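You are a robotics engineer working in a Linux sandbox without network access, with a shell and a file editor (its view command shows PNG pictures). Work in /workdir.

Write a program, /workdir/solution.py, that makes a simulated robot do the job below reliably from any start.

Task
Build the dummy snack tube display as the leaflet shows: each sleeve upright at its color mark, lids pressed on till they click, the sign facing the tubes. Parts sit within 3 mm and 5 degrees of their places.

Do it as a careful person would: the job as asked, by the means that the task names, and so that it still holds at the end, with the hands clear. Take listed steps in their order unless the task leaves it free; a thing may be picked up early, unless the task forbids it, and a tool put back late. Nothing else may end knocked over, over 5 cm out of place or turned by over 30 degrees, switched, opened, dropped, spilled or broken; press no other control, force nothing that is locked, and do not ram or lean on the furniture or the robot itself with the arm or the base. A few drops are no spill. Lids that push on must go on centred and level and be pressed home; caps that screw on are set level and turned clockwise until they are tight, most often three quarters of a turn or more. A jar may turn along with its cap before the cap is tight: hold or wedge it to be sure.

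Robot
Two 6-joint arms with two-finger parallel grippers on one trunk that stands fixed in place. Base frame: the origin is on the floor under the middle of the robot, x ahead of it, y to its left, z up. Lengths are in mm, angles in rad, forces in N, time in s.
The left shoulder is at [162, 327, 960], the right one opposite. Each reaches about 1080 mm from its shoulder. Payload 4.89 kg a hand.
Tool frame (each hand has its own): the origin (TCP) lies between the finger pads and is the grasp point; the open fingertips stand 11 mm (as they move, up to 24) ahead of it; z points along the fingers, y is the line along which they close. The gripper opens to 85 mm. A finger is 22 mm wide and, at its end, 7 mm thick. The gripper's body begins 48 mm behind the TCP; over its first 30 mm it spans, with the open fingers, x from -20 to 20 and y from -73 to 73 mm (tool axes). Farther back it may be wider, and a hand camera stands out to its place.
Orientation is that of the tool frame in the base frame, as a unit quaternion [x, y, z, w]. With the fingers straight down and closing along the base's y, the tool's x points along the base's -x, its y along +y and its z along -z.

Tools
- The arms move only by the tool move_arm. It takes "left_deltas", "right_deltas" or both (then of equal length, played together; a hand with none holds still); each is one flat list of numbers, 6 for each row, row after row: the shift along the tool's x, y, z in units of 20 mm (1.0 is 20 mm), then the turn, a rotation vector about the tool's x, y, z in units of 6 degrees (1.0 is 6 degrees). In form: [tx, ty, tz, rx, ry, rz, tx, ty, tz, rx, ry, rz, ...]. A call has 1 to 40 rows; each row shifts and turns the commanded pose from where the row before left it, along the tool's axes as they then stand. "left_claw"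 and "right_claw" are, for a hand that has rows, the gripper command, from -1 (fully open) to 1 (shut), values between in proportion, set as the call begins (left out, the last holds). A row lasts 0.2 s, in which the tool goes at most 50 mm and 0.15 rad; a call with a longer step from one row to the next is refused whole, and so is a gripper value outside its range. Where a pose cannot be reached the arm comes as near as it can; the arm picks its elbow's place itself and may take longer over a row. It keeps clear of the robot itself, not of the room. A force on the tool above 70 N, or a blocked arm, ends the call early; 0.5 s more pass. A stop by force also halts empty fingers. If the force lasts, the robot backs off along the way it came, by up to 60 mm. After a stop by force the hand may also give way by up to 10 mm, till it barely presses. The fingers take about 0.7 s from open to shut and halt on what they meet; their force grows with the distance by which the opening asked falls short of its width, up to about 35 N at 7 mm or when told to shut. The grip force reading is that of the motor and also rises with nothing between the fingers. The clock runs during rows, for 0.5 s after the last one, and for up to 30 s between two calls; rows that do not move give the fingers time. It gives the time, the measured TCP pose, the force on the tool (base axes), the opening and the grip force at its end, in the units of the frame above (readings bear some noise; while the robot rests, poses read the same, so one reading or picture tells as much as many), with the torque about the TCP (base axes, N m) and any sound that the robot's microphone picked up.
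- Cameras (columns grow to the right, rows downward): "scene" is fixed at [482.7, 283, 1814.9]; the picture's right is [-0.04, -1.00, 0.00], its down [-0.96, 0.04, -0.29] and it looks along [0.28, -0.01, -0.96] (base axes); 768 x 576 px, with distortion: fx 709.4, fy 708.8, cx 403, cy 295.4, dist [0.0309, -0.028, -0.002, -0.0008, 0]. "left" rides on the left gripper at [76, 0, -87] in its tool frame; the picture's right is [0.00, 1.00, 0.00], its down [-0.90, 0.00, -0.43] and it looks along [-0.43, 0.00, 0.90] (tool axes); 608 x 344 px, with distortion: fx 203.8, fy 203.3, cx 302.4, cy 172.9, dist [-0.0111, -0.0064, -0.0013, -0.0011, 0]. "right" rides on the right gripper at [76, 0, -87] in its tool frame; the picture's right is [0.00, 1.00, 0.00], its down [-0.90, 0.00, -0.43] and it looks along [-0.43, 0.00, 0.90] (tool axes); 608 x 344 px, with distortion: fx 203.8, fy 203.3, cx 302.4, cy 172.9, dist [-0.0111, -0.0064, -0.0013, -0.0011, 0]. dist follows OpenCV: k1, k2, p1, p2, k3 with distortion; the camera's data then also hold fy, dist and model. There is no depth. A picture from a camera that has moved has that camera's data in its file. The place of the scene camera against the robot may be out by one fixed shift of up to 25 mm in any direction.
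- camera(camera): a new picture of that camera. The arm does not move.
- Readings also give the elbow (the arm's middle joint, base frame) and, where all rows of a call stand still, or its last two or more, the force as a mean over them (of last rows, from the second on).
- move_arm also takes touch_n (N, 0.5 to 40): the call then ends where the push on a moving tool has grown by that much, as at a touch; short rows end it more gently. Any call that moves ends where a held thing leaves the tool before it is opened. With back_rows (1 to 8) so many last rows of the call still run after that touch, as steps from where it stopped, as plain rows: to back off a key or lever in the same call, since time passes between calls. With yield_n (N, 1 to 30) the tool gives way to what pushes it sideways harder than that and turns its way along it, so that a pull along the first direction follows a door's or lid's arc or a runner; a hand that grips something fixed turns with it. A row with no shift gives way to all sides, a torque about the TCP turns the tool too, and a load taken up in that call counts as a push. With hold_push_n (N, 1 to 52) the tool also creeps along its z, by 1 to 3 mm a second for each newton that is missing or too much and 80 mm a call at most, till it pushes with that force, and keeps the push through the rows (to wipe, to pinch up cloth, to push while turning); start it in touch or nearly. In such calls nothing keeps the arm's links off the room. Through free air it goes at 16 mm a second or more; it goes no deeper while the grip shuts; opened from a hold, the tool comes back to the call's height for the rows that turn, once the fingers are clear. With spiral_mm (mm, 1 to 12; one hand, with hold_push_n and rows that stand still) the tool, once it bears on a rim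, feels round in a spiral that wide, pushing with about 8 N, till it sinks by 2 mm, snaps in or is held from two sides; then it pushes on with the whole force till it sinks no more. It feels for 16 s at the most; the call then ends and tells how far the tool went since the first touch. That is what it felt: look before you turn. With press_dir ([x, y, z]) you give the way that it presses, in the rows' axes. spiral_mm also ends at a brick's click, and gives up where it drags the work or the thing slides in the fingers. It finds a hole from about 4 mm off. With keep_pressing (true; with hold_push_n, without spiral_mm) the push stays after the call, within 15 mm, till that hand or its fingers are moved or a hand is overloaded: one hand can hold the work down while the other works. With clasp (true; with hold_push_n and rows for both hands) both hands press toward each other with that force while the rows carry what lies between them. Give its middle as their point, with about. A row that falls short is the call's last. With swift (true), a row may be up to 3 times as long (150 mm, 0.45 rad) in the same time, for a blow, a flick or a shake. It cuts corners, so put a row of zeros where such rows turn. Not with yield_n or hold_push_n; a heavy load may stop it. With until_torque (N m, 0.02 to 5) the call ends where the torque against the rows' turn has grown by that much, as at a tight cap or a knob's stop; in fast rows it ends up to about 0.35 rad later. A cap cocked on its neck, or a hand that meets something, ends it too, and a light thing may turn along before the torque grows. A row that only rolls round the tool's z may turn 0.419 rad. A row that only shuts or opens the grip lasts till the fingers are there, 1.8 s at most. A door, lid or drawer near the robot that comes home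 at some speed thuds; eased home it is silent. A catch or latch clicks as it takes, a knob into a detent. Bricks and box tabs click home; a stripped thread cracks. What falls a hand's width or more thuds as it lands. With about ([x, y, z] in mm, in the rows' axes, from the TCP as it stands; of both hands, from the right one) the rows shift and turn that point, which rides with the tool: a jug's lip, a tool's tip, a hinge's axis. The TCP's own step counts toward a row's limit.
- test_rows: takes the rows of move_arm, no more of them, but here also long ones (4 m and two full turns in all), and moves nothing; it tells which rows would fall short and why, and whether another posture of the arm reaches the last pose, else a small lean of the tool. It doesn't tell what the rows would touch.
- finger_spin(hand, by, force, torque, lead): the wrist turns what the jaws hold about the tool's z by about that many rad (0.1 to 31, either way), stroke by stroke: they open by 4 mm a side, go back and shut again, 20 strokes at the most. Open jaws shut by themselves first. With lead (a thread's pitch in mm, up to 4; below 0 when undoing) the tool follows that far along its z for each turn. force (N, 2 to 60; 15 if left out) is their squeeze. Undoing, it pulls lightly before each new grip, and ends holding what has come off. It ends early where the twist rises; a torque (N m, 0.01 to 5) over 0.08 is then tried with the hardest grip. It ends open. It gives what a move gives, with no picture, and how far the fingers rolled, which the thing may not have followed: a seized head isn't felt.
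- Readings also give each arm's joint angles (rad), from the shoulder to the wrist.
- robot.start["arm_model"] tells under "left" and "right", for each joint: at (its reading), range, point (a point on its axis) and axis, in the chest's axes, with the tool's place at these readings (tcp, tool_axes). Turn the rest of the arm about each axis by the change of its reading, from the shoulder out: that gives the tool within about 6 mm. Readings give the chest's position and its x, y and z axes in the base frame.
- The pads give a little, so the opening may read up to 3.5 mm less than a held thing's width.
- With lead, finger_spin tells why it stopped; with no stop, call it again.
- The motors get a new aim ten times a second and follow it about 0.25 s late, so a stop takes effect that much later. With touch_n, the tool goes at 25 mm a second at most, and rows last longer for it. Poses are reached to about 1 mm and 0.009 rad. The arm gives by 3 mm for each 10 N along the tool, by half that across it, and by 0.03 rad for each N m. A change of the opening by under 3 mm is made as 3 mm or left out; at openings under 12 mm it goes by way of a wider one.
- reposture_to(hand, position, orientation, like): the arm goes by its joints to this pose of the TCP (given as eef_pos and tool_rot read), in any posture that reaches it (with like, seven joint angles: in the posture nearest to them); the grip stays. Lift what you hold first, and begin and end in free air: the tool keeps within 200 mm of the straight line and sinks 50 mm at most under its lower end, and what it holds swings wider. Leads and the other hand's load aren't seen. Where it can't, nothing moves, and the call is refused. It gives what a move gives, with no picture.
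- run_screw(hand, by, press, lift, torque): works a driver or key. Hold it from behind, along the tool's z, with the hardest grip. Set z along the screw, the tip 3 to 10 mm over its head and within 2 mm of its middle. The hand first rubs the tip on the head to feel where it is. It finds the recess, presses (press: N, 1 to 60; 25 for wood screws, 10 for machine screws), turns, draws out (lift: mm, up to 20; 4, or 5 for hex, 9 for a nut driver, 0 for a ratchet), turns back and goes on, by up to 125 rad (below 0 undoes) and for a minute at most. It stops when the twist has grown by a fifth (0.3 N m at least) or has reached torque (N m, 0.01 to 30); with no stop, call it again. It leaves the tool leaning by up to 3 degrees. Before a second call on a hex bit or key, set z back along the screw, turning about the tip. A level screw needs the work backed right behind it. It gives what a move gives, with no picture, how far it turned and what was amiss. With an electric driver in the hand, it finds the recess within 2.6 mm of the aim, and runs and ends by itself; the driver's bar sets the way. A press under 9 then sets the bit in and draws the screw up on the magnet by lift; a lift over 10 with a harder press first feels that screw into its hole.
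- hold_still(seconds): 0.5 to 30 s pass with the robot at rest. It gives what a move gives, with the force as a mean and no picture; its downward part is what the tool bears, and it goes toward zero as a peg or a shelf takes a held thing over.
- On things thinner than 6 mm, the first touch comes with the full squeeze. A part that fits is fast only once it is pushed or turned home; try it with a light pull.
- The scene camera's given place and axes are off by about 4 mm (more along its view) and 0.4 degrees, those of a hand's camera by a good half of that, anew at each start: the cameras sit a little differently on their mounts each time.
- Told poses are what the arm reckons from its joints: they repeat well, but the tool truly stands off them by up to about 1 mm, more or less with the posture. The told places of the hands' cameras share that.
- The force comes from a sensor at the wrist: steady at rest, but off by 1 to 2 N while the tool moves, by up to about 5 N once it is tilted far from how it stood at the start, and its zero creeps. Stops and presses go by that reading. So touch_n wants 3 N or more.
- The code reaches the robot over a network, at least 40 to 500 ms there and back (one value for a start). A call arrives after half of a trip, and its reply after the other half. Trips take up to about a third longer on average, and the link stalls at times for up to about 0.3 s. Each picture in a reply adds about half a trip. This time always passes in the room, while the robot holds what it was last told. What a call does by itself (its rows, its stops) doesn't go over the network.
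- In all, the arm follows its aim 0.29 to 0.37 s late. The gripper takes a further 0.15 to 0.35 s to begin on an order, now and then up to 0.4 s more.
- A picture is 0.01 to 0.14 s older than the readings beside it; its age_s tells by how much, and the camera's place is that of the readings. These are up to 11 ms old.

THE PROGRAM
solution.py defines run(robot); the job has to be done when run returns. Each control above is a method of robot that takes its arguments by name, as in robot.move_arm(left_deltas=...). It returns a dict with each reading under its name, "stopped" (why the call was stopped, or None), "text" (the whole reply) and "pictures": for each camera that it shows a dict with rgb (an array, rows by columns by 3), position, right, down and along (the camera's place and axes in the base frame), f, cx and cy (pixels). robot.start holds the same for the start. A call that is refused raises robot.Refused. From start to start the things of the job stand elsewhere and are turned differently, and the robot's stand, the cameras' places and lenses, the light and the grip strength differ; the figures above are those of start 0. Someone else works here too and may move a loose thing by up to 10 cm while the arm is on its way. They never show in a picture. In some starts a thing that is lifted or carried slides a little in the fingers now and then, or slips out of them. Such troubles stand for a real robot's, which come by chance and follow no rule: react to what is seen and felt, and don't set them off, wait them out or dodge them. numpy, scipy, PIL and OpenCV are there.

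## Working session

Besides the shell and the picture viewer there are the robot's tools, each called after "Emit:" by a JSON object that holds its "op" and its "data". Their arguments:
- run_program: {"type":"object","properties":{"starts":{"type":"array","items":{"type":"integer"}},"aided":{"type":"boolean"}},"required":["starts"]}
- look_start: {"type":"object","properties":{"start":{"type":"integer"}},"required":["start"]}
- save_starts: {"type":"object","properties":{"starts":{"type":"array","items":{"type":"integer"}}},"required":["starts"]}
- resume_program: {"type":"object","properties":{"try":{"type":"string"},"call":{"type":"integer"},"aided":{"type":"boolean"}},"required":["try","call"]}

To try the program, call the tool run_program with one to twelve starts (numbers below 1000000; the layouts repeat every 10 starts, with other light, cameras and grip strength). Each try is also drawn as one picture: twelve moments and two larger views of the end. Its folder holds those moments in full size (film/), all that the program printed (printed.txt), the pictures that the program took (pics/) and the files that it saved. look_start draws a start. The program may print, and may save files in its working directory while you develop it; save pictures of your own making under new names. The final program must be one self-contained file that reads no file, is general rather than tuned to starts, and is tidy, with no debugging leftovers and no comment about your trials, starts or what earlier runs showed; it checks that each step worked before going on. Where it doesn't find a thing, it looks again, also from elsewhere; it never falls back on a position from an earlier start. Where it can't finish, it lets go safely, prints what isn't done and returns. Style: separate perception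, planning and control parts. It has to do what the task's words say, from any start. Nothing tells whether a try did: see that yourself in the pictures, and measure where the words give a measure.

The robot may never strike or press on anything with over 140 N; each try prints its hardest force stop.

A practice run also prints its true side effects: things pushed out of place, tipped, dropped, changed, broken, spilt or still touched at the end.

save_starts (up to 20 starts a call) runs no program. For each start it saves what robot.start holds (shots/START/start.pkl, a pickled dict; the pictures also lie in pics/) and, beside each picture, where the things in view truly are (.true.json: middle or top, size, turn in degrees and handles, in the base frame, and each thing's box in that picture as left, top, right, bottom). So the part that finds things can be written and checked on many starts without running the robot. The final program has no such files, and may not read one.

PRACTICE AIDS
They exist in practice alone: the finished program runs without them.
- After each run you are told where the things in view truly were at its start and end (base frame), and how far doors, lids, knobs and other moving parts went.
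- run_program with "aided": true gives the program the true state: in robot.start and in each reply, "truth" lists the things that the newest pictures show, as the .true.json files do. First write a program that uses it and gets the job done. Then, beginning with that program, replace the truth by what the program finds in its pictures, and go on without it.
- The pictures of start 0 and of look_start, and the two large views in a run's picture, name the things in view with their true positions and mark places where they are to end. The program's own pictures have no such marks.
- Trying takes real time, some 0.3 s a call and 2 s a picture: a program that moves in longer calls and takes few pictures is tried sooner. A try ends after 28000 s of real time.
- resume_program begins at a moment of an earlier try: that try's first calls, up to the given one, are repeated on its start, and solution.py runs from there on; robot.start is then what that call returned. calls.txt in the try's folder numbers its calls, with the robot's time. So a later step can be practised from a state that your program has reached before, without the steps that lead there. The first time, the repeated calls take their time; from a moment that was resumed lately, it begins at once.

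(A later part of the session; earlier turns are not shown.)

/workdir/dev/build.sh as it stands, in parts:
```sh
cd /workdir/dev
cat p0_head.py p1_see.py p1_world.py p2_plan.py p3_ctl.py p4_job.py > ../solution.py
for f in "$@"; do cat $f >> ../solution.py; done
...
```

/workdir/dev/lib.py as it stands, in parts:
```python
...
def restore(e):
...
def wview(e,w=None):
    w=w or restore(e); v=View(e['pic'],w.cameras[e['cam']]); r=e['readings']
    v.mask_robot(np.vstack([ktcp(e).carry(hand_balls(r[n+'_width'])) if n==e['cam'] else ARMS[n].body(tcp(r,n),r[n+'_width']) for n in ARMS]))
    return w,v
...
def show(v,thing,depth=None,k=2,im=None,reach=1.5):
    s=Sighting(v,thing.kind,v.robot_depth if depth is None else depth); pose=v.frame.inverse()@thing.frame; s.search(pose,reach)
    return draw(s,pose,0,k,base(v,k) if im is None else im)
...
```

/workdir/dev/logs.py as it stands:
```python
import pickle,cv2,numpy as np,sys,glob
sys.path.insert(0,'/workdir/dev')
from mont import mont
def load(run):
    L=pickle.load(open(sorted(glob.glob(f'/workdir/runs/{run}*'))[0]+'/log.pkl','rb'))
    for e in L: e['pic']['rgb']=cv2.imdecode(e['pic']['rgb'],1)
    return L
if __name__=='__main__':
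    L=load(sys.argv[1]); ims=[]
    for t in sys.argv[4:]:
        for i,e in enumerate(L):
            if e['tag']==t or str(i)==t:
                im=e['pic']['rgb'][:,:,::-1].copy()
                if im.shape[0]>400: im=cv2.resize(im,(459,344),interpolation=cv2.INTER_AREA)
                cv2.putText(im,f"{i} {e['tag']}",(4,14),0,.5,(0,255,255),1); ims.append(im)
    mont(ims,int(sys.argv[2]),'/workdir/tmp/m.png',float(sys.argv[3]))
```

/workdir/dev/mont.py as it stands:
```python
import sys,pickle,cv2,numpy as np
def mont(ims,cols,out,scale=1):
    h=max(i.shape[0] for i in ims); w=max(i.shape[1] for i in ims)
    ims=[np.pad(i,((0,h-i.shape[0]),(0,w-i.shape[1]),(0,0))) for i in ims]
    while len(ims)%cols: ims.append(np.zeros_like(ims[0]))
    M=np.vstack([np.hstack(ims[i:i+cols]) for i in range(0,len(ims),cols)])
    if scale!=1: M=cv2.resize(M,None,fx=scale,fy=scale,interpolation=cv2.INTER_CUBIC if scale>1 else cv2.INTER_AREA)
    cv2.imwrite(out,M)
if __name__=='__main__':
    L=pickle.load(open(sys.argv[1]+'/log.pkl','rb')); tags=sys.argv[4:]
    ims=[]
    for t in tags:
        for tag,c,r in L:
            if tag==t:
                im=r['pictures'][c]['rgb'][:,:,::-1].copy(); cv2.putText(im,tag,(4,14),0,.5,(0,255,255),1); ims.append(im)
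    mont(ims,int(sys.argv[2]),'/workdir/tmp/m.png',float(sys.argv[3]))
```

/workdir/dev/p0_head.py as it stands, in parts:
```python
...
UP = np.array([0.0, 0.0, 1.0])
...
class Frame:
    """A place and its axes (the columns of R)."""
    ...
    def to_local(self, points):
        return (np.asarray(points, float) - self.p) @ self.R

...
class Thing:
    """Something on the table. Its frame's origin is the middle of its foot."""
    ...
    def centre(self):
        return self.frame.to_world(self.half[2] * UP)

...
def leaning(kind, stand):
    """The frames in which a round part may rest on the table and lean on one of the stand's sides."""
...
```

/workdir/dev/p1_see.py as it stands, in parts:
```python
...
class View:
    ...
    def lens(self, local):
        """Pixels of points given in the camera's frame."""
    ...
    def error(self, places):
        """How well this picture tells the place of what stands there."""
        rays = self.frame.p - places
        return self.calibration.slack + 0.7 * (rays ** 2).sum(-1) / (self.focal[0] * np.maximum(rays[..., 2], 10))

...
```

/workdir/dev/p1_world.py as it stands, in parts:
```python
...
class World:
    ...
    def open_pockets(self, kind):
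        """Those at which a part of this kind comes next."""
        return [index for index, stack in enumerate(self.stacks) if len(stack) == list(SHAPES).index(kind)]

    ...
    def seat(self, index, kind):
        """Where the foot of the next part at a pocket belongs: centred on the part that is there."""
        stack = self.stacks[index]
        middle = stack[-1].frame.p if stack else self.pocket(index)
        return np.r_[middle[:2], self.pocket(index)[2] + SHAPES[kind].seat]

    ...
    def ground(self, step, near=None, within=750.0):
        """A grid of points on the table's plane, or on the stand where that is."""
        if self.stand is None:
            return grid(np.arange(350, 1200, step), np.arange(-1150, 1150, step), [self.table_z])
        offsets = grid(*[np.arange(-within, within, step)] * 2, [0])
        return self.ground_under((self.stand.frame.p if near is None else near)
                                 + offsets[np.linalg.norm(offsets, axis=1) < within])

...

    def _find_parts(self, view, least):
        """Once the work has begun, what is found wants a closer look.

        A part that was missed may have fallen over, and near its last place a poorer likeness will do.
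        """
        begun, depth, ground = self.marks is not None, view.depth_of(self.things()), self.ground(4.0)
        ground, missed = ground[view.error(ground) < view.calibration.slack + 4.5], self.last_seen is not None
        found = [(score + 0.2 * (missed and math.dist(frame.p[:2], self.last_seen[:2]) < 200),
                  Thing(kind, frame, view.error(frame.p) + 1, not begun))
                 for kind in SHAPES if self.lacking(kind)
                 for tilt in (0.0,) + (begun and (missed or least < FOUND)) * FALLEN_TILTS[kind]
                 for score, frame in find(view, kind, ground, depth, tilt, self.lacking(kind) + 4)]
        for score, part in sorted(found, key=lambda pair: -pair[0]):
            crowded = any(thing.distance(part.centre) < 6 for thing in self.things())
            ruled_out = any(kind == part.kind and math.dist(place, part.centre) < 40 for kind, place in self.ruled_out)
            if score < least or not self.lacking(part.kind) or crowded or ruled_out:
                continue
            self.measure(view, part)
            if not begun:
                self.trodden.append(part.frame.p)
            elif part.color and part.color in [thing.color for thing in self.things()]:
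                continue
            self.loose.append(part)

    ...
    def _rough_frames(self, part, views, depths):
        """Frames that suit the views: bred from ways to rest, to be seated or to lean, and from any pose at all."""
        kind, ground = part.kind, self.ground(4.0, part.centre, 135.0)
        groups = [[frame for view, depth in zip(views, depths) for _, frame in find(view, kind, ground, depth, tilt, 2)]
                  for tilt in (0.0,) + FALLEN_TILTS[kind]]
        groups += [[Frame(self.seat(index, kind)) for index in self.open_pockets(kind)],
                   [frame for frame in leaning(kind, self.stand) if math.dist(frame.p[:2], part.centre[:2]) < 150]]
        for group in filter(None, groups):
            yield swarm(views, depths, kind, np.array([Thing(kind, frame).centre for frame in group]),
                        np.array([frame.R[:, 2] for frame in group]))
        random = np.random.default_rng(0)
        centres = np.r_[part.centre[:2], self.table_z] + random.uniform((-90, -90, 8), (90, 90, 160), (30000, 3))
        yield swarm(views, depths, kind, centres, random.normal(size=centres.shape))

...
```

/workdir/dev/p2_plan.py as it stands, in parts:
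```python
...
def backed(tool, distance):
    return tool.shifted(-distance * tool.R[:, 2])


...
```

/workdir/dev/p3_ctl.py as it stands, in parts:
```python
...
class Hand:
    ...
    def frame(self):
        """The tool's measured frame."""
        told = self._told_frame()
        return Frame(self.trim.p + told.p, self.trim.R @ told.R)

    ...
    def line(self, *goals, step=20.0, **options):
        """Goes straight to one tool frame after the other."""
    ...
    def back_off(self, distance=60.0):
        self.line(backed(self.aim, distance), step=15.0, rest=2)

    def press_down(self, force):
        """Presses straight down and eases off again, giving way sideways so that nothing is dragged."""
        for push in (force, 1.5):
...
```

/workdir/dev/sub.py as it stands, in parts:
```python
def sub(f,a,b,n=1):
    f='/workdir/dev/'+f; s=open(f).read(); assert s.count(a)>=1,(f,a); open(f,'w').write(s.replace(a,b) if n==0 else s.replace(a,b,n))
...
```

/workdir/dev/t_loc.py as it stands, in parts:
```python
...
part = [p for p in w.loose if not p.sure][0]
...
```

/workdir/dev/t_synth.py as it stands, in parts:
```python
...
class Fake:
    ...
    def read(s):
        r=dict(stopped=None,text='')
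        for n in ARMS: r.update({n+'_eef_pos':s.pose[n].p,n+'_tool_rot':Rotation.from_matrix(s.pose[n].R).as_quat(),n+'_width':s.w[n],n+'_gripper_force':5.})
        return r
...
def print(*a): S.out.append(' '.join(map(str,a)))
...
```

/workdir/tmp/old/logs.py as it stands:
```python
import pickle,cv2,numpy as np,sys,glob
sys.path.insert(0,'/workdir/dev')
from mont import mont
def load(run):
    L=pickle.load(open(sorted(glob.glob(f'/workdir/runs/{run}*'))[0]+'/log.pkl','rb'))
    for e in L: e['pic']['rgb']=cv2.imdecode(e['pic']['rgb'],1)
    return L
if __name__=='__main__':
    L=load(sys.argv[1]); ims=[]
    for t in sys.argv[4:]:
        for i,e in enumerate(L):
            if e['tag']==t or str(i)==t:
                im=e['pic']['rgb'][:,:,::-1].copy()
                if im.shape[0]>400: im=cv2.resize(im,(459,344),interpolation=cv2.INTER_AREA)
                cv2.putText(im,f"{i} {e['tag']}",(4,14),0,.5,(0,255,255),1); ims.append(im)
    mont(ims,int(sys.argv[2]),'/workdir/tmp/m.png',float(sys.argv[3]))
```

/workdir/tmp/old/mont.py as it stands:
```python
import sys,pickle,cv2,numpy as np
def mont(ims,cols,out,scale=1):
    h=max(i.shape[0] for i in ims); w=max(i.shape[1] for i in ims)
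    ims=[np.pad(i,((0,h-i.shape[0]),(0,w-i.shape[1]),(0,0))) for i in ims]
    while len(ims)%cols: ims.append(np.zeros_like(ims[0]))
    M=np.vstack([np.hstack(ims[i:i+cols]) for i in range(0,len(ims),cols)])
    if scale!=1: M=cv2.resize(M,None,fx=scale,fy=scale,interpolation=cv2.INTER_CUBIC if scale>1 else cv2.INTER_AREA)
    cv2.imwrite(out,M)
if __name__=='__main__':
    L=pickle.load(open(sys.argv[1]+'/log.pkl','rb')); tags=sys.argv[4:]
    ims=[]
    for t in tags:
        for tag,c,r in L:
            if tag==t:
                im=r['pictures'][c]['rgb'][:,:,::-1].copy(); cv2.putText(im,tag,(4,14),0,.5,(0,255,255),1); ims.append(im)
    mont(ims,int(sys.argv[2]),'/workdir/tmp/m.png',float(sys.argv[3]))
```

```bash
cd /workdir/dev; sed -n 283,312p p1_world.py; sed -n 1,340p p4_job.py
```

```text
            yield swarm(views, depths, kind, np.array([Thing(kind, frame).centre for frame in group]),
                        np.array([frame.R[:, 2] for frame in group]))
        random = np.random.default_rng(0)
        centres = np.r_[part.centre[:2], self.table_z] + random.uniform((-90, -90, 8), (90, 90, 160), (30000, 3))
        yield swarm(views, depths, kind, centres, random.normal(size=centres.shape))

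    def _credit(self, guess, views, depths):
        """How well a guess at a part suits the views; nothing if it can't be so.

        Glare may wash out an upright part in one of the views. Any other pose has to suit them all.
        """
        if guess.kind == "lid" and guess.frame.tilt > np.pi / 2:
            guess.frame = guess.frame @ upside_down(SHAPES["lid"].height)
        points = guess.surface()
        sunk = (np.maximum(self.ground_under(points, 4.0)[:, 2] - POCKET_DEPTH, self.table_z) - points[:, 2]).max()
        seated = any(self.is_seated(guess, index) for index in self.open_pockets(guess.kind))
        known = any(other.kind == guess.kind and other.sure and other.distance(guess.centre) < 3
                    for other in self.things())
        if known or not seated and sunk > (3.5 if guess.kind == "weight" else 5):
            return 0.0
        ratings = sorted(rate(view, guess.kind, guess.frame, depth) for view, depth in zip(views, depths))
        scores, shares = np.array(ratings).T
        score = np.average(scores, weights=np.minimum(np.arange(len(scores)) + 0.5, 1))
        if guess.frame.tilt > 0.2:
            score = (scores[shares > 0.6] + 0.15).min(initial=score)
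        if guess.kind == "sleeve":
            guess.votes = sum(side_colors(view, guess, depth) for view, depth in zip(views, depths))
            if guess.color is None:
                return 0.0
        return score + 0.15 * math.tanh(sum(end_evidence(view, guess, depth) for view, depth in zip(views, depths)))


# ======================================================================================
# The job
# ======================================================================================

ATTEMPTS = 10       # at a step; three times as many at the chores that follow other steps
CHORES = ("getting clear", "checking the stand", "examining a part")
CALIBRATION_VIEWS = ((0.0, 0.0, 260), (0.0, 0.25, 215), (0.8, 0.0, 195), (1.6, 0.0, 240), (2.5, 0.0, 205),
                     (0.0, -0.4, 215), (-1.6, -0.4, 215), (-1.6, 0.0, 240))     # yaw, lean, distance
FEW_VIEWS = ((0.0, 0.3, 280), (1.6, 0.0, 280), (-1.6, 0.0, 280))
HOPS = [np.zeros(3)] * 2 + [radius * heading(angle) for radius, count in ((1.4, 6), (2.8, 8))
                            for angle in np.arange(count) * 2 * np.pi / count]
SIGN_HOPS = (0.0, 0.5, -0.5, 1.0, -1.0, 1.6, -1.6, 2.2, -2.2)      # across the slot
SIGN_BITE = 7.0     # how deep the sign's first corner goes before the rest follows


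class Job:
    """Takes the leaflet's steps one by one, checking each.

    The arm that is nearer to the stand does the work; the other helps with what that one can't reach or see.
    """

    def __init__(self, robot):
        self.rig, self.world = Rig(robot), World()
        self.hand, self.helper = self.rig.hands
        self.grasp = None           # of the held thing
        self.attempt = 0            # how often the present step has been tried before
        self.in_trouble = False
        self.snaps_before = 0       # as the newest part was taken
        self.pressed = set()        # the pockets whose lids are home
        self.sign_home = False
        self.sign_bias = 0.0        # across the slot, against the way that the sign was left leaning

    def other(self, hand):
        return self.helper if hand is self.hand else self.hand

    # ---- moving the empty hands

    def planner(self, hand):
        world, other = self.world, self.other(hand)
        obstacles = world.things() + [Body(other.body)] + [world.held] * (world.holder == other.name)
        return Planner(hand.arm, world, obstacles, self.attempt)

    def travel(self, hand, goal, opening=None, margin=20.0):
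        """Takes a hand to a tool frame, over all loose parts. Tells whether there is a way."""
        planner = self.planner(hand)
        balls = np.vstack([hand_balls(width) for width in {hand.opening, hand.opening if opening is None else opening}])
        way = planner.way(hand.aim, goal, balls, margin, self.world.headroom())
        if way:
            hand.follow(planner.frames_along(way, 38.0), rest=2, opening=opening)
        return bool(way)

    def go(self, hand, goal, opening):
        """The same, if need be more closely past things, or by way of the hand's parking place."""
        if self.travel(hand, goal, opening) or self.travel(hand, goal, opening, 9.0):
            return
        if not (self.travel(hand, hand.arm.parked(), min(opening, hand.opening), 9.0)
                and self.travel(hand, goal, opening, 9.0)):
            raise Trouble("there is no free way")

    def park(self, hand, bearing=PARKING_BEARINGS[0]):
        goal = hand.arm.parked(bearing)
        if np.linalg.norm(goal.p - hand.frame.p) > 20 and hand.name != self.world.holder:
            self.go(hand, goal, 85.0)

    def get_clear(self):
        """After trouble, opens a hand that is down among the things and draws it back."""
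        for hand in self.rig.hands:
            gap = self.planner(hand).rate([[hand.frame]], hand_balls(hand.opening))[1][0]
            if gap < 15 and hand.name != self.world.holder:
                hand.grip(min(hand.opening + 14, 85))
                hand.back_off()
        self.in_trouble = False

    # ---- looking

    def look(self, hand):
        view = View(hand.picture(), self.world.cameras[hand.name])
        view.mask_robot(np.vstack([hand.frame.carry(hand_balls(hand.opening)), self.other(hand).body]))
        return view

    def look_from_above(self):
        view = View(self.rig.picture("scene"), self.world.cameras["scene"])
        view.mask_robot(np.vstack([hand.body for hand in self.rig.hands]))
        return view

    def look_at(self, hand, target, distance, cost=None, margin=25.0):
        """A view of a place from a cheap viewpoint, by default with the hand turned as it is. None if there is none."""
        for farther in (0, 60, 130):
            for tool in self.planner(hand).viewpoints(target, distance + farther, cost or posed_like(hand.yaw), margin):
                if self.travel(hand, tool, margin=margin - 5):
                    return self.look(hand)
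        return None

    def views_of_stand(self, hand, poses):
        middle = self.world.stand.frame.p + STAND_HEIGHT * UP
        self.park(self.other(hand))
        ahead, outward = hand.arm.bearing(middle), hand.arm.mirror[1]
        return list(filter(None, (self.look_at(hand, middle, distance, posed_like(ahead + outward * yaw, lean))
                                  for yaw, lean, distance in poses)))

    def get_bearings(self):
        """Finds the things, and the true places of the cameras against the stand."""
        world = self.world = World()
        for bearing in np.roll(PARKING_BEARINGS, -self.attempt):
            for hand in self.rig.hands:
                self.park(hand, bearing)
            scene = self.look_from_above()
            world.survey(scene)
            if world.stand and world.sign:
                break
        if world.stand is None:
            raise Trouble("the stand is not in sight")
        self.hand, self.helper = sorted(self.rig.hands,
                                        key=lambda hand: np.linalg.norm(hand.arm.mount - world.stand.frame.p))
        self.park(self.helper)
        hand, as_seen = self.hand, world.stand.frame.p
        views = (self.look_at(hand, as_seen, 330, posed_like(hand.arm.bearing(as_seen) + yaw), FAR)
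                 for yaw in (0.0, 0.8, -0.8))
        if not any(view and world.locate_stand([view]) for view in views):
            raise Trouble("the hand's camera doesn't find the stand")
        world.align_scene(scene, as_seen)
        as_seen, views = world.stand.frame.p, self.views_of_stand(hand, CALIBRATION_VIEWS)
        if len(views) < 4 or not world.calibrate_hand(hand.name, views):
            raise Trouble("the views of the stand don't agree")
        world.align_scene(scene, as_seen)
        for view in views:
            world.review(view)
            world.survey(view)
        if not world.read_marks(views):
            raise Trouble("the marks can't be read")
        views = self.views_of_stand(self.helper, FEW_VIEWS)
        if views:
            world.calibrate_hand(self.helper.name, views)

    def find_stand(self):
        """Makes sure of the stand's place. If the working hand is full, it stays and the helper looks too."""
        world, hand = self.world, self.hand
        world.stand.sure = True
        views = self.views_of_stand(self.helper if world.holder == hand.name else hand, FEW_VIEWS)
        if not world.locate_stand(views + [self.look(hand)]):
            raise Trouble("the stand is not clearly seen")

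    def views_of_table(self):
        """Looks from above, then with the hands from more and more places."""
        for hand in self.rig.hands:
            self.park(hand, PARKING_BEARINGS[self.attempt % 3])
        yield (scene := self.look_from_above())
        for target, turned in search_targets(self.world, scene):
            for hand in (self.hand, self.helper):
                view = self.look_at(hand, target, 300, posed_like(hand.arm.bearing(target) + turned))
                self.park(self.helper)
                if view:
                    yield view
                    break

    def search(self):
        """Looks for what is unaccounted for. In the end, it makes do with poorer likenesses."""
        world, views = self.world, []
        for view in self.views_of_table():
            views.append(view)
            world.review(view)
            world.survey(view)
            for part in [part for part in world.loose if not part.sure]:
                self.examine(part)
            if world.is_complete():
                return
        for view in views:
            world.survey(view, FAINT)
        if not world.is_complete():
            world.ruled_out.clear()
            raise Trouble("not all things are found")

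    def examine(self, part):
        """Looks at a doubted part from three sides and at a fallen core's end; feels whether a lid is on its back."""
        world = self.world
        place = np.r_[part.centre[:2], world.table_z + 25]
        for hand in (self.hand, self.helper):
            self.park(self.other(hand))
            directions = [heading(hand.arm.bearing(place) + aside) - 1.2 * UP for aside in (0.0, 1.9, -1.9)]
            views = list(filter(None, (self.look_at(hand, place, 260, looking_along(hand.yaw, direction), 30.0)
                                       for direction in directions)))
            if len(views) > 1:
                break
        else:
            return world.rule_out(part)
        if not world.locate(part, views) or part not in world.loose:
            return
        if part.kind == "core" and not part.upright and not world.check_ends(part, views):
            ways = [side * part.frame.R[:, 2] - 0.7 * UP for side in (-1, 1)]
            views.append(self.look_at(hand, part.centre, 240, looking_along(hand.yaw, *ways), 30.0))
            world.check_ends(part, filter(None, views))
        if part.kind == "lid" and world.stands_free(part):
            tool = plan_press(self.planner(hand), part.frame.to_world(SHAPES["lid"].height * UP))
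            if tool and self.feel(hand, tool) < -5:
                part.frame = part.frame @ upside_down(SHAPES["lid"].height)
            hand.shift(35 * UP * bool(tool), step=12.0, rest=2)

    def feel(self, hand, tool, step=3.0):
        """Lowers the shut fingertips till they touch. Returns how far above this tool frame that is."""
        self.go(hand, tool.shifted(30 * UP), 0.0)
        hand.picture()
        if not hand.line(tool.shifted(8 * UP), step=5.0, touch_n=4):
            hand.line(tool.shifted(-8 * UP), step=step, touch_n=4)
        return hand.frame.p[2] - tool.p[2]

    # ---- handling a round part

    def take(self, hand, move):
        """Grips a part and carries it over its goal."""
        world, part, grasp, color = self.world, move.thing, move.grasp, move.thing.color
        self.go(hand, look_pose(world, move.pick), move.opening)
        if part not in world.review(self.look(hand)) and not (part.sure and self.attempt > 1):
            world.doubt(part)
            raise Trouble(f"the {part.kind} is not where it was")
        ways_in = [move.pick, backed(move.pick, 20), backed(move.pick, 45)]
        spare, gap = self.planner(hand).without(part).rate([ways_in], hand_balls(move.opening))
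        if part.color != color or spare[0] < 0 or gap[0] < 2:
            raise Trouble(f"the {part.kind} needs another grasp")
        part.sure = False
        if hand.line(backed(move.pick, 50), move.pick, touch_n=8, rest=1):
            raise Trouble(f"the fingers met something on their way to the {part.kind}")
        if world.measure(self.look(hand), part) is False:
            raise Trouble(f"the {part.kind} is no longer there")
        if np.linalg.norm(move.pick.p - hand.frame.p) > 1.2:
            hand.shift(move.pick.p - hand.frame.p, touch_n=8)
        if not hand.take_hold(grasp):
            raise Trouble(f"the grip on the {part.kind} failed")
        view = self.look(hand)
        part.frame = part.frame.shifted(-hand.frame.to_local(part.centre)[1] * hand.frame.R[:, 1])
        world.measure(view, part, least_share=0.25)
        part.sure, self.grasp, self.snaps_before = True, grasp, self.rig.snaps
        world.take_up(part, hand.name, hand.frame.inverse() @ part.frame)
        self.carry(hand, move.hover)

    def holding_hand(self):
        return next(hand for hand in self.rig.hands if hand.name == self.world.holder)

    def track_held(self):
        """Brings the held thing's frame up to date with the hand's, and returns it."""
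        self.world.held.frame = self.holding_hand().frame @ self.world.grip
        return self.world.held.frame

    def lift(self, hand):
        """The tool's frame once the held thing is clear, and the grasp as it now is."""
        world = self.world
        self.track_held()
        return (lift_pose(hand.arm, hand.aim, clear_height(world, world.held)),
                replace(self.grasp, frame=world.grip.inverse()))

    def carry(self, hand, hover):
        world, planner, (lift, grasp) = self.world, self.planner(hand), self.lift(hand)
        way = carrying_way(planner, world.held, grasp, lift, hover)
        if way is None:
            raise Trouble(f"there is no way for the {world.held.kind}")
        hand.line(lift, step=7.0)
        hand.follow(planner.frames_along(way, 22.0), rest=2)
        self.track_held()

    def release(self, hand):
        self.world.let_go()
        hand.grip(self.grasp.width + 12)
        hand.back_off()

    def set_down(self, hand):
        """Lowers the held thing till it touches, or till the hand all but does, and lets go.

        How it comes to rest remains to be seen.
        """
        world, thing, balls = self.world, self.world.held, hand.body
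        self.track_held()
        lowest = min(thing.surface()[:, 2].min() + 2, (balls[:, 2] - balls[:, 3])[balls[:, 3] > 5].min() - 2)
        hand.shift((world.table_z - lowest) * UP, step=3.0, touch_n=4)
        self.track_held()
        world.doubt(thing)
        self.release(hand)

    def put_aside(self):
        """Sets the held part down on the table, to be taken anew."""
        hand, (lift, grasp) = self.holding_hand(), self.lift(self.holding_hand())
        hover = plan_setting_down(self.planner(hand), self.world.held, grasp, lift)
        if hover is None:
            raise Trouble("there is no place for it")
        self.carry(hand, hover)
        self.set_down(hand)

    def relocate(self, part):
        """Leaves a part upright, or nearer to that, where the working arm can take it.

        If it is hemmed in, a neighbour is moved away instead, or it is dragged into the open.
        """
        for thing, hand in itertools.product([part] + neighbours(self.world, part), (self.hand, self.helper)):
            self.park(self.other(hand))
            move = plan_relocation(self.planner(hand), thing, self.hand.arm)
            if move:
                self.take(hand, move)
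                self.world.measure_held(self.look(hand), hand.frame)
                return self.set_down(hand)
        self.world.doubt(part)
        for hand in (self.hand, self.helper):
            plan = plan_drag(self.planner(hand), part)
            if plan:
                return self.drag(hand, *plan)
        raise Trouble(f"the {part.kind} can't be taken")

    def drag(self, hand, tool, shift):
        if abs(self.feel(hand, tool, 1.0)) < 7:
            hand.wipe(shift, 3.5)
        hand.shift(35 * UP, step=8.0, rest=2)

    def line_up(self, index, offset):
        """Brings the held part upright and just over its seat."""
        world, hand, part = self.world, self.hand, self.world.held
        shape = SHAPES[part.kind]
        for _ in range(5):
            if not hand.holds(self.grasp.width):
                raise Lost(f"the {part.kind} has left the fingers")
            view = self.look(hand)
            if not world.measure_held(view, hand.frame):
                raise Trouble(f"the {part.kind} is not seen in the fingers")
            if part.frame.tilt > 0.21 or np.linalg.norm((world.grip @ self.grasp.frame).p) > 14:
                raise Trouble(f"the {part.kind} has slid far in the fingers")
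            if not world.measure_stand(view, part):
                raise Trouble("the stand is not where it was")
            error = world.seat(index, part.kind) + offset + (shape.entry - shape.seat + 3.5) * UP - part.frame.p
            if part.frame.tilt > 0.025:
                level = np.cross(part.frame.R[:, 2], UP)
                hand.line(hand.aim.turned(level, part.frame.p).shifted(error + 5 * UP), step=8.0, rest=2)
            elif np.linalg.norm(error[:2]) > 0.6 or abs(error[2]) > 2.5:
                hand.shift(error, step=6.0, rest=2)
            else:
                hand.aim = hand.aim.shifted(np.r_[error[:2], 0])
                return

    def insert(self, index):
        """Lowers the held part onto its seat, lifting and aiming anew where it lands on a rim."""
        world, hand, part = self.world, self.hand, self.world.held
        drop = SHAPES[part.kind].entry - SHAPES[part.kind].seat
```

```bash
cd /workdir/dev; sed -n 340,660p p4_job.py
```

```text
        def height():
            return self.track_held().p[2] - world.seat(index, part.kind)[2]

        for number, offset in enumerate(HOPS):
            self.line_up(index, offset)
            if part.kind == "sleeve":       # on a rim, it slides in its light grip
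                hand.shift(-13 * UP, step=3.0, touch_n=5, rest=1)
                world.measure_held(self.look(hand), hand.frame)
            if part.kind != "sleeve" or height() < drop - 4:
                hand.shift(-(height() + 4) * UP, step=3.0 if drop < 30 else 4.5, touch_n=5)
            if height() > 2.5 and part.kind == "lid" and number:
                hand.shift(-(height() + 6) * UP, step=3.0, touch_n=13)
            if height() < 2.5:
                part.frame = Frame(np.r_[part.frame.p[:2], world.seat(index, part.kind)[2]])
                return
            hand.line(Frame(hand.frame.p + (drop + 4 - height()) * UP, hand.aim.R), step=6.0, rest=2)
        raise Trouble(f"the {part.kind} doesn't go home")

    def add_part(self, kind):
        """Adds one part of a kind to a pocket that lacks it."""
        world, hand = self.world, self.hand
        parts = [part for part in world.loose if part.kind == kind]
        self.park(self.helper)
        for part in parts:
            view = kind == "sleeve" and part.color is None and self.look_at(hand, part.centre, 210)
            if view:
                world.measure(view, part)
        plan = plan_seating(self.planner(hand), kind)
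        if plan is None and not pairings(world, kind):
            for part in parts:
                world.doubt(part)
            raise Trouble("no sleeve shows the colour that is wanted")
        if plan is None:
            return self.relocate(parts[self.attempt % len(parts)])
        index, move = plan
        self.take(hand, move)
        self.insert(index)
        part, part.sure = move.thing, False
        self.release(hand)
        view = self.look(hand)
        world.measure_stand(view, part)
        if not world.measure_placed(view, part, index):
            raise Trouble(f"the {kind} doesn't sit right")
        world.stack(part, index)

    def press_lid(self, index):
        world, hand = self.world, self.hand
        tool = plan_press(self.planner(hand), world.stacks[index][-1].frame.p + SHAPES["lid"].height * UP)
        if tool is None:
            raise Trouble("the lid can't be reached")
        height = self.feel(hand, tool)
        for force in (30, 40, 50) if abs(height) < 4 else ():
            hand.press_down(force)
            if self.rig.snaps > self.snaps_before or force == 50 and self.attempt > 1:
                self.pressed.add(index)
                break
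        hand.shift(35 * UP, step=12.0, rest=2)
        if index not in self.pressed:
            world.unstack(index)
            raise Trouble("the lid doesn't click home")

    # ---- handling the sign

    def inspect_sign(self, hand):
        """Measures the upright sign from both ends of its front, or as near to that as the arm gets."""
        world, sign, views = self.world, self.world.sign, []
        for aside, across in ((-0.3, 0.6), (0.3, 0.6), (0.0, -0.6)):
            direction = sign.frame.R @ [aside, across, -0.8]
            view = self.look_at(hand, sign.centre, 290, looking_along(hand.yaw, direction), 35.0)
            if view and world.held and not views:
                world.measure_held_sign(view, self.other(hand).frame)
            if view and world.sign_is_in_slot():
                world.register(view, 1.5)
            views += filter(None, [view])
            if len(views) >= 2 and world.measure_sign(views):
                return views
        if world.held is None:
            world.doubt(sign)
        raise Trouble("the sign is not where it was")

    def grip_sign(self, hand, move, views):
        world = self.world
        self.go(hand, look_pose(world, move.pick), move.opening)
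        view = self.look(hand)
        gone = world.held is None and self.attempt < 4 and world.sign_is_gone(view)
        if gone or not world.measure_sign(views + [view]):
            raise Trouble("the sign is not where it was")
        if hand.line(move.pick, touch_n=6, rest=1):
            raise Trouble("the fingers met something on their way to the sign")
        hand.picture()
        hand.shift(move.pick.p - hand.frame.p, rest=1)
        if not hand.take_hold(move.grasp):
            raise Trouble("the grip on the sign failed")
        hand.picture()
        if world.held:
            self.release(self.other(hand))
        self.grasp = move.grasp
        world.take_up(world.sign, hand.name, between_pads(hand.frame.inverse() @ world.sign.frame))

    def fetch_sign(self):
        """Brings the sign over the slot, by way of the helper if the working arm can't reach it."""
        world, hand, helper = self.world, self.hand, self.helper
        self.park(helper)
        if world.held is None and plan_sign(self.planner(hand)) is None:
            self.park(hand)
            views = self.inspect_sign(helper)
            move = plan_handover(self.planner(helper), self.planner(hand))
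            if move is None:
                raise Trouble("the sign can't be taken")
            self.grip_sign(helper, move, views)
            self.carry(helper, move.hover)
        views = self.inspect_sign(hand)
        move = plan_sign(self.planner(hand))
        if move is None:
            raise Trouble("the sign needs another grasp")
        self.grip_sign(hand, move, views)
        self.park(helper)
        self.carry(hand, move.hover)

    def measure_sign_in_hand(self):
        """The holding hand's camera sees the sign only edge-on, so another one sees whether it has slid."""
        world, helper, slot = self.world, self.helper, self.world.slot()
        front, back = (slot.R @ [0, side, -0.7] for side in (1, -1))
        self.track_held()
        view = (self.look_at(helper, slot.p + 70 * UP, 340, looking_along(helper.yaw, front, back), 40.0)
                or self.look_from_above())
        if world.register(view, view.calibration.slack):
            world.measure_held_sign(view, self.hand.frame)
        self.park(helper)

    def line_up_sign(self, corner, across, height=3.0):
        """Brings the sign's near corner over the slot, or beside it."""
        world, hand, sign = self.world, self.hand, self.world.sign
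        for _ in range(3):
            if not hand.holds(self.grasp.width):
                raise Lost("the sign has left the fingers")
            view = self.look(hand)
            self.track_held()
            if not world.measure_stand(view, sign):
                raise Trouble("the stand is not where it was")
            slot = world.slot()
            entry = sign_entry(slot, corner, across, height)
            error = entry.to_world(corner) - sign.frame.to_world(corner)
            if angle_between(entry, sign.frame) > 0.025:
                hand.line(entry.shifted(6 * UP) @ world.grip.inverse(), step=5.0, rest=2)
            elif abs(error @ slot.R[:, 1]) > 0.4 or np.linalg.norm(error) > 1.5:
                hand.shift(error, step=5.0, rest=2)
            else:
                hand.aim = hand.aim.shifted(error * [1, 1, 0])
                return

    def lower_sign(self, corner, by, step):
        """Lowers the sign till it touches. Returns how high a corner then seems to be over the stand's top."""
        self.hand.shift(-by * UP, step=step, touch_n=3)
        self.track_held()
        return self.world.sign_height(corner)

    def level_sign(self, corner):
        """Turns the sign about a corner till its lower edge is level."""
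        tilted = self.track_held()
        spin = math.asin(tilted.R[2, 0]) * self.world.slot().R[:, 1]
        self.hand.line(self.hand.aim.turned(spin, tilted.to_world(corner)), step=2.0, touch_n=5)

    def find_sign_in_hand(self, corner):
        """Sees how the sign lies between the pads, and checks that by setting it on the stand's top.

        Tilted, it shows how far it has slid down. Level, it shows how far its other end has drooped.
        """
        world, hand = self.world, self.hand
        self.measure_sign_in_hand()
        for _ in range(4):
            height = max(world.sign_height(corner), 3.0)
            self.line_up_sign(corner, SIGN_ASIDE, height)
            sag = self.lower_sign(corner, height + SIGN_SAG, 1.5)
            hand.shift(5 * UP, step=2.5, rest=2)
            self.level_sign(corner)
            droop = self.lower_sign(-corner, 12.0, 1.5) - sag
            hand.shift(5 * UP, step=2.5, rest=2)
            if max(abs(sag), droop) < 2.5:
                return
            world.grip = slipped(world.grip, sag, max(droop, 0.0))
            self.track_held()

    def insert_sign(self):
        """Sets the corner under the hand into the slot, then lets the rest of the edge follow."""
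        world, hand, corner = self.world, self.hand, near_corner(self.world.grip.inverse())
        for number, across in enumerate(SIGN_HOPS):
            if number % 3 == 0:
                self.find_sign_in_hand(corner)
            self.line_up_sign(corner, across)
            height = self.lower_sign(corner, 3.0 + SIGN_BITE, 1.0)
            if height < 2.5 - SIGN_BITE:
                break
            hand.shift((3.0 - height) * UP, step=4.0, rest=2)
        else:
            raise Trouble("the sign doesn't find the slot")
        slot = world.slot()
        hand.picture()
        press = math.copysign(2.0 + min(self.attempt, 3), corner[0])    # on the slot's end, so that the far corner fits
        error = corner + (press, 0, SLOT_DEPTH - SIGN_BITE) - slot.to_local(self.track_held().to_world(corner))
        hand.shift(slot.R @ (error * [1, 0, 1]), step=2.0, touch_n=5)
        self.level_sign(corner)
        hand.shift(-0.7 * press * slot.R[:, 0], step=1.0)
        hand.shift(-(SLOT_DEPTH - SIGN_BITE + 3) * UP, step=2.0, touch_n=5)
        hand.picture()
        self.measure_sign_in_hand()
        if not world.sign_is_in_slot():
            raise Trouble("the sign doesn't go down the slot")

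    def straddle_sign(self):
        """Brings the open fingers astride the sign in its slot."""
        hand, upright = self.hand, self.world.slot() @ self.grasp.frame
        self.go(hand, backed(upright, 55), SIGN_OPENING)
        hand.picture()
        if hand.line(upright, touch_n=6, rest=1):
            raise Trouble("the fingers met something on their way to the sign")

    def steady_sign(self):
        hand, slot = self.hand, self.world.slot()
        for across, step in steadying_strokes(slot, hand.frame, hand.grip(STEADYING_OPENING)):
            hand.picture()
            error = across + self.sign_bias - slot.to_local(hand.frame.to_world(PAD))[1]
            hand.shift(error * slot.R[:, 1], step=step, rest=2)
        hand.back_off(50.0)

    def add_sign(self):
        world, hand, sign = self.world, self.hand, self.world.sign
        if world.holder == hand.name:
            self.carry(hand, sign_hover(world.slot(), world.grip.inverse()))
        elif world.held or not world.sign_is_in_slot():
            self.fetch_sign()
        else:
            self.straddle_sign()
        if world.held:
            self.insert_sign()
            world.let_go()
        self.steady_sign()
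        sign.error = 2.0
        self.inspect_sign(hand)
        if world.sign_is_in_slot():
            self.sign_home = abs(world.sign_lean()) < (1.9 if self.attempt < 4 else 2.3)
            self.sign_bias = np.clip(self.sign_bias - np.sign(world.sign_lean()), -2, 2)

    def find_sign(self):
        world = self.world
        world.rest = world.sign = None
        self.search()

    # ---- the whole

    def next_step(self):
        """The name and the action of what is to be done next, or None."""
        world = self.world
        if self.in_trouble:
            return "getting clear", self.get_clear
        if world.marks is None:
            return "finding the stand", self.get_bearings
        if world.held and world.held.kind in SHAPES:
            return f"putting a {world.held.kind} aside", self.put_aside
        if not world.stand.sure:
            return "checking the stand", self.find_stand
        if world.held:
            return "setting up the sign", self.add_sign
        for part in world.loose:
            if not part.sure:
                return "examining a part", partial(self.examine, part)
        if not world.is_complete():
            return "finding all things", self.search
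        if not world.sign.sure:
            return "finding the sign", self.find_sign
        for part in world.loose:
            if not world.stands_free(part):
                return f"setting a {part.kind} upright", partial(self.relocate, part)
        for index, stack in enumerate(world.stacks):
            if len(stack) == len(SHAPES) and index not in self.pressed:
                return "pressing a lid", partial(self.press_lid, index)
        for kind in SHAPES:
            if world.open_pockets(kind):
                return f"adding a {kind}", partial(self.add_part, kind)
        return None if self.sign_home else ("setting up the sign", self.add_sign)

    def undone(self):
        """What the display still lacks."""
        lacks = [f"{list(SHAPES)[level]} {index + 1}" for level in range(len(SHAPES))
                 for index, stack in enumerate(self.world.stacks) if len(stack) <= level]
        lacks += [f"the press on lid {index + 1}" for index in range(3) if index not in self.pressed]
        return lacks + ["the sign"] * (not self.sign_home)

    def try_step(self, name, action):
        """A fit or a plan that breaks down is trouble, too. After trouble near the stand, that may have moved."""
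        try:
            action()
        except (Trouble, ValueError) as trouble:
            print(f"{name}: {trouble}")
            world, self.in_trouble = self.world, True
            if world.marks and name not in CHORES and world.is_near_stand(self.hand.frame.p):
                world.stand.sure = False
            if isinstance(trouble, Lost) and world.held:
                self.track_held()
                world.doubt(world.let_go())

    def run(self):
        attempts = collections.Counter()
        while step := self.next_step():
            key = step[0], len(self.undone())
            self.attempt = attempts[key]
            attempts[key] += 1
            if self.attempt == ATTEMPTS * (3 if step[0] in CHORES else 1):
                break
            self.try_step(*step)
        if self.world.held:
            self.try_step("letting go", partial(self.set_down, self.holding_hand()))
        for hand in self.rig.hands:
            self.try_step("parking", partial(self.park, hand))
        print(f"Not done: {', '.join(self.undone())}." if self.undone() else "The display is built.")


def run(robot):
    Job(robot).run()
```

```bash
cd /workdir/dev; cat sub.py; cat t_loc.py; cat t_locs.py; grep -n "work_area\|trodden" p*.py; grep -n "def swarm" -A32 p1_see.py
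```

```text
def sub(f,a,b,n=1):
    f='/workdir/dev/'+f; s=open(f).read(); assert s.count(a)>=1,(f,a); open(f,'w').write(s.replace(a,b) if n==0 else s.replace(a,b,n))
def between(f,a,b,new):
    f='/workdir/dev/'+f; s=open(f).read(); i=s.index(a); j=s.index(b,i) if b else len(s); open(f,'w').write(s[:i]+new+s[j:])
exec(open('/workdir/dev/lib.py').read())
import time
run, idx = sys.argv[1], [int(a) for a in sys.argv[2:]]
L = load(run); w = restore(L[idx[-1]]); views = [wview(L[i], w)[1] for i in idx]
part = [p for p in w.loose if not p.sure][0]
T = [t for t in L[idx[0]]['truth'] if t['name'].endswith(part.kind)]; print([(t['centre'], t['tilt']) for t in T])
c0 = World._credit; G = []
def c(s, g, v, d):
    o = c0(s, g, v, d); G.append((o, g)); print(f"{o:.2f}", g.centre, g.frame.R[:, 2], np.round([rate(a, g.kind, g.frame, b)[0] for a, b in zip(v, d)], 2), g.votes); return o
World._credit = c
t = time.time(); print(w.locate(part, views), time.time() - t)
g = max(G, key=lambda p: p[0])[1]
cv2.imwrite('tmp/m.png', np.vstack([show(v, g, k=2)[:450] for v in views[:2]]))
exec(open('/workdir/dev/lib.py').read())
import time, multiprocessing
C=pickle.load(open('/workdir/tmp/locs.pkl','rb'))
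def case(i):
    c=C[i]; E=[dict(e,pic=dict(e['pic'],rgb=cv2.imdecode(e['pic']['rgb'],1))) for e in c['E']]
    w=restore(E[-1]); views=[wview(e,w)[1] for e in E]; part=[p for p in w.loose if not p.sure][0]
    T={}
    for e in E:
        for t in e['truth']:
            if t['name'].endswith(part.kind): T[tuple(np.round(np.array(t['centre'])/8))]=t
    others=[o for o in w.things([part]) if o.kind==part.kind and o.sure]
    T=[t for t in T.values() if all(np.linalg.norm(o.centre-t['centre'])>15 for o in others)]
    return w,views,part,T
def one(i):
    w,views,part,T=case(i); was=part.centre; G=[]
    def cr(s,g,v,d):
        o=c0(s,g,v,d); G.append((o,g.centre,[rate(a,g.kind,g.frame,b) for a,b in zip(v,d)])); return o
    World._credit=cr; t=time.process_time(); ok=w.locate(part,views); t=time.process_time()-t
    b=max(G,key=lambda g:g[0]); tr=min(T,key=lambda t:np.linalg.norm(part.centre-t['centre'])) if T else None
    err=part.centre-tr['centre'] if tr else np.full(3,999.); tilt=np.degrees(part.frame.tilt)
    if ok: verdict='ok' if np.linalg.norm(err)<3.5 and abs(tilt-tr['tilt'])<6 else 'NEAR' if np.linalg.norm(err)<8 else 'FALSE'
    else: verdict='MISS' if tr and np.linalg.norm((was-tr['centre'])[:2])<130 else 'gone'
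    return f"{i} {C[i]['run'][:12]} {part.kind} {verdict} {b[0]:.2f} {' '.join('%.2f/%.1f'%r for r in b[2])} err{np.round(err,1)} t{tilt:.0f}/{tr and tr['tilt']} {'stacked' if ok and part not in w.loose else ''} {t:.0f}s"
c0=World._credit
if __name__=='__main__':
    ids=[int(a) for a in sys.argv[1:]] or range(len(C))
    with multiprocessing.Pool(2) as p:
        for l in p.imap(one,ids): print(l,flush=True)
p1_world.py:92:        self.trodden = []               # places on which things have stood: the table spans them
p1_world.py:139:    def work_area(self, step, rim=0.0):
p1_world.py:141:        hull = cv2.convexHull(np.array(self.trodden)[:, :2].astype(np.float32))
p1_world.py:230:                self.trodden.append(part.frame.p)
p1_world.py:444:        self.trodden = [thing.frame.p for thing in self.things()]
p2_plan.py:338:    places, things, spots = world.work_area(20.0, 130.0) + 15 * UP, world.things([world.leaflet]), []
p2_plan.py:536:    places = world.work_area(25.0)
490:def swarm(views, depths, kind, centres, directions):
491-    """Breeds guesses at a round part's middle and axis toward what suits several views. Returns its best frame."""
492-    random, half = np.random.default_rng(0), SHAPES[kind].height / 2
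493-    for scatter in (9.0, 7.0, 5.0, 4.0, 3.0, 2.0, 1.5, 1.0, 0.0):
494-        axes = axes_along(directions)
495-        places = centres - half * axes[..., 2]
496-        colors = sum(color_scores(view, kind, places, axes, depth) for view, depth in zip(views, depths))
497-        likely = np.argsort(-colors)[:3000]
498-        edges = sum(edge_scores(view, kind, places[likely], axes[likely], depth)[0]
499-                    for view, depth in zip(views, depths))
500-        best = likely[np.argsort(-colors[likely] * (0.25 + edges / len(views)))[:35]]
501-        parents = np.resize(best, 700)
502-        noise = random.normal(0, scatter, (700, 6)) * random.random((700, 1)) * (np.arange(700) >= len(best))[:, None]
503-        centres, directions = centres[parents] + noise[:, :3], axes[parents, :, 2] + noise[:, 3:] / 30
504-    return Frame(places[best[0]], axes[best[0]])
```

```bash
cd /workdir/dev; python3 - <<'E'
from sub import *
sub('p3_ctl.py','''        self.line(backed(self.aim, distance), step=15.0, rest=2)
''','''        self.line(backed(self.aim, distance), step=15.0, rest=2)
        if self.falls_short:
            self.line(self.frame, rest=2)
''')
sub('p1_world.py','''    def work_area(self, step, rim=0.0):
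        """A grid of points on the table between the places on which things have stood, and within a rim round those."""
        hull = cv2.convexHull(np.array(self.trodden)[:, :2].astype(np.float32))
        places = np.array([p for p in self.ground(step) if cv2.pointPolygonTest(hull, (p[0], p[1]), True) >= -rim])
        return places * [1, 1, 0] + self.table_z * UP
''','''    def outside(self, place):
        """How far a place is outside of the span of those on which things have stood."""
        hull = cv2.convexHull(np.array(self.trodden)[:, :2].astype(np.float32))
        return -cv2.pointPolygonTest(hull, (place[0], place[1]), True)

    def work_area(self, step, rim=0.0):
        """A grid of points on the table within that span, and within a rim round it."""
        places = np.array([place for place in self.ground(step) if self.outside(place) <= rim])
        return places * [1, 1, 0] + self.table_z * UP
''')
sub('p1_world.py','''        A part that was missed may have fallen over, and near its last place a poorer likeness will do.
        """
''','''        A part that was missed may have fallen over.
        """
''')
sub('p1_world.py','''        found = [(score + 0.2 * (missed and math.dist(frame.p[:2], self.last_seen[:2]) < 200),
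                  Thing(kind, frame, view.error(frame.p) + 1, not begun))
''','''        found = [(score + self._benefit(frame.p), Thing(kind, frame, view.error(frame.p) + 1, not begun))
''')
sub('p1_world.py','''    def _find_parts(self, view, least):
''','''    def _benefit(self, place):
        """A poorer likeness will do near where a part was missed. Far from all things, it takes a better one."""
        if self.last_seen is None:
            return 0.0
        return 0.2 if math.dist(place[:2], self.last_seen[:2]) < 200 else -0.3 * (self.outside(place) > 230)

    def _find_parts(self, view, least):
''')
sub('p1_world.py','''        groups += [[Frame(self.seat(index, kind)) for index in self.open_pockets(kind)],
                   [frame for frame in leaning(kind, self.stand) if math.dist(frame.p[:2], part.centre[:2]) < 150]]
''','''        seats, leans = ([frame for frame in frames if math.dist(frame.p[:2], part.centre[:2]) < 150] for frames in (
            [Frame(self.seat(index, kind)) for index in self.open_pockets(kind)], leaning(kind, self.stand)))
        groups += [seats, leans]
        yield from seats
''')
E
sh build.sh dbg.py; python3 t_loc.py 058_start273 137 138 139; sed -n 1,200p lib.py | head -60
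```

```text
[([837.0, 533.0, 810.0], 0), ([836.0, 446.0, 810.0], 0), ([690.0, 585.0, 783.0], 0)]
0.60 [836.2  446.75 810.97] [-0. -0.  1.] [0.42 0.42 0.49] [  0. 137.   0.]
0.17 [836.23 446.88 810.82] [ 0.    0.01 -1.  ] [0.37 0.25 0.31] [  0. 120.   0.]
-0.05 [833.42 359.87 810.44] [ 0.05 -0.02  1.  ] [0.   0.   0.03] [ 0. 18.  0.]
0.20 [835.81 360.76 811.02] [-0.02 -0.01 -1.  ] [0.21 0.   0.13] [ 0. 24.  0.]
0.00 [836.5  444.78 791.82] [-0.01  0.04  1.  ] [0.36 0.25 0.24] [0. 0. 0.]
0.00 [835.11 445.51 790.95] [-0.02 -0.03 -1.  ] [0.24 0.18 0.37] [0. 0. 0.]
0.30 [853.79 449.71 804.24] [-0.97 -0.18 -0.15] [ 0.33 -0.    0.27] [  0. 117.   0.]
-0.01 [854.18 449.58 803.93] [0.97 0.17 0.14] [0.29 0.   0.07] [ 0. 91.  0.]
0.54 [826.68 446.57 810.6 ] [0.12 0.   0.99] [0.41 0.34 0.41] [  7. 132.   0.]
0.05 [829.74 446.85 807.98] [-0.07  0.01 -1.  ] [0.26 0.13 0.16] [ 4. 90.  0.]
0.27 [796.01 444.85 772.37] [0.98 0.01 0.21] [0.23 0.06 0.04] [ 0. 94.  0.]
-0.12 [796.25 445.2  772.02] [-0.98 -0.04 -0.2 ] [ 0.07  0.   -0.  ] [ 0. 71.  0.]
0.75 [836.67 446.87 817.81] [ 0.02 -0.   -1.  ] [0.63 0.45 0.73] [  0. 169.   0.]
-0.08 [836.26 446.75 819.58] [-0.01 -0.01  1.  ] [ 0.04 -0.    0.11] [  0. 168.   0.]
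True 11.340906381607056
import sys,pickle,json,glob
sys.path.insert(0,'/workdir/dev')
from logs import load
from mont import mont
for _f in ('p0_head','p1_see','p1_world','p2_plan'):
    exec(compile(open(f'/workdir/dev/{_f}.py').read(),_f,'exec'),globals())
np.set_printoptions(precision=2,suppress=True,linewidth=200)
def small(v): return Frame(np.array(v[:3],float),turn(v[3:6]))
def tcp(r,name): return Frame(np.array(r[name+'_eef_pos'],float),Rotation.from_quat(r[name+'_tool_rot']).as_matrix())
def mkview(e,corr=Frame(np.zeros(3))):
    v=View(e['pic'],corr if isinstance(corr,Calibration) else Calibration(0.,corr))
    if e['cam']!='scene':
        b=hand_balls(e['readings'][e['cam']+'_width']); b[:,:3]=tcp(e['readings'],e['cam']).to_world(b[:,:3]); v.mask_robot(b)
    return v
def truth_things(T):
    out=[]
    for t in T:
        n=t['name']; c=t['centre']; y=math.radians(t['yaw']); z=t['foot_top_z'][0]
        if n=='display stand': out.append(Thing('stand',standing(c[0],c[1],740,y)))
        elif n=='display sign': out.append(Thing('sign',standing(c[0],c[1],z,y)))
        elif n=='sign rest': out.append(Thing('rest',standing(c[0],c[1],z,y-np.pi/2)))
        elif n in('tube lid','wooden core','ballast weight') or 'sleeve' in n:
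            k=n.split()[-1]; th=Thing(k,standing(c[0],c[1],z),1.0,True,np.array([50.*(n.split()[0]==q) for q in COLORS])); th.tilt=t['tilt']; out.append(th)
    return out
def draw(s,pose,glow=0,k=3,im=None):
    if im is None: im=cv2.resize(np.clip(s.view.rgb[:,:,::-1],0,255).astype(np.uint8),None,fx=k,fy=k,interpolation=cv2.INTER_CUBIC)
    e=s.errors(pose,glow)
    for p,t,er in zip(s.view.lens(pose.to_world(s.points)),s.trust,e):
        c=(0,255,0) if abs(er)<.8 and t>.3 else (0,0,255)
        cv2.circle(im,tuple(np.rint((p+.5)*k-.5).astype(int)),1,c,-1)
    return im
MOUNT=Frame(np.array([75.68,0,-87.]),Rotation.from_euler('xyz',[-.4453,0,np.pi/2]).as_matrix())
def ktcp(e): return camera_frame(e['pic'])@MOUNT.inverse()
def restore(e):
    memo={}
    def go(o):
        if isinstance(o,list): return [go(v) for v in o]
        if isinstance(o,dict) and '_type' in o:
            if o['_id'] in memo: return memo[o['_id']]
            c=globals()[o['_type']]; x=object.__new__(c); memo[o['_id']]=x
            for k,v in o.items():
                if k[0]!='_': object.__setattr__(x,k,go(v))
            return x
        if isinstance(o,dict): return {k:go(v) for k,v in o.items()}
        return o
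    w=go(pickle.loads(e['world']))
    for k,v in vars(World()).items():
        if not hasattr(w,k): setattr(w,k,v)
    return w
_st=pickle.load(open('/workdir/shots/0/start.pkl','rb')); ARMS={n:Arm(n,_st) for n in('left','right')}
def wview(e,w=None):
    w=w or restore(e); v=View(e['pic'],w.cameras[e['cam']]); r=e['readings']
    v.mask_robot(np.vstack([ktcp(e).carry(hand_balls(r[n+'_width'])) if n==e['cam'] else ARMS[n].body(tcp(r,n),r[n+'_width']) for n in ARMS]))
    return w,v
def tsign(e):
    t=[t for t in e['truth'] if t['name']=='display sign']
    return t and t[0]
def base(v,k=2,mask=True):
    im=np.clip(v.rgb[:,:,::-1],0,255).astype(np.uint8).copy()
    if mask: im[np.isfinite(v.robot_depth),0]=200
```

```bash
cd /workdir/dev; cat > /tmp/t1.py <<'E'
exec(open('/workdir/dev/lib.py').read())
L=load('058_start273'); idx=[137,138,139]; w=restore(L[139]); views=[wview(L[i],w)[1] for i in idx]
part=[p for p in w.loose if not p.sure][0]
a=Thing('sleeve',Frame(np.array([836.2,446.75,767.9]))); b=Thing('sleeve',Frame(np.array([836.67,446.87,860.8]),np.diag([1.,-1,-1])))
rows=[]
for v in views:
    c=v.lens(v.frame.to_local(a.centre)[None])[0]*4
    ims=[cv2.resize(np.clip(v.rgb[:,:,::-1],0,255).astype(np.uint8),None,fx=4,fy=4,interpolation=cv2.INTER_CUBIC)]+[show(v,g,k=4) for g in (a,b)]
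    x,y=int(c[0]),int(c[1]); rows.append(np.hstack([cv2.copyMakeBorder(im,200,200,200,200,0)[y+30:y+370,x+30:x+370] for im in ims]))
cv2.imwrite('/workdir/tmp/m.png',np.vstack(rows))
print([(t['name'],t['centre'],t['tilt']) for t in L[139]['truth']])
print([[ (p.kind,p.frame.p) for p in s] for s in w.stacks])
E
python3 /tmp/t1.py
```

```text
[('display stand', [851.0, 446.0, 751.0], 0), ('ballast weight', [837.0, 446.0, 772.0], 0), ('wooden core', [837.0, 446.0, 808.0], 0), ('green sleeve', [837.0, 533.0, 810.0], 0), ('ballast weight', [838.0, 533.0, 772.0], 0), ('wooden core', [837.0, 533.0, 808.0], 0), ('pink sleeve', [836.0, 446.0, 810.0], 0), ('ballast weight', [835.0, 360.0, 772.0], 0), ('wooden core', [835.0, 360.0, 808.0], 0), ('blue sleeve', [690.0, 585.0, 783.0], 0), ('display sign', [796.0, -123.0, 835.0], 2), ('tube lid', [700.0, 14.0, 747.0], 0), ('tube lid', [823.0, 87.0, 747.0], 0), ('tube lid', [998.0, 71.0, 747.0], 0), ('leaflet', [1151.0, 348.0, 873.0], 0)]
[[('weight', array([837.62, 534.08, 758.69])), ('core', array([837.16, 533.84, 767.83])), ('sleeve', array([836.6 , 533.46, 768.23]))], [('weight', array([836.54, 446.78, 758.68])), ('core', array([836.38, 446.89, 767.13]))], [('weight', array([835.37, 360.15, 759.05])), ('core', array([834.59, 359.71, 767.86]))]]
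```

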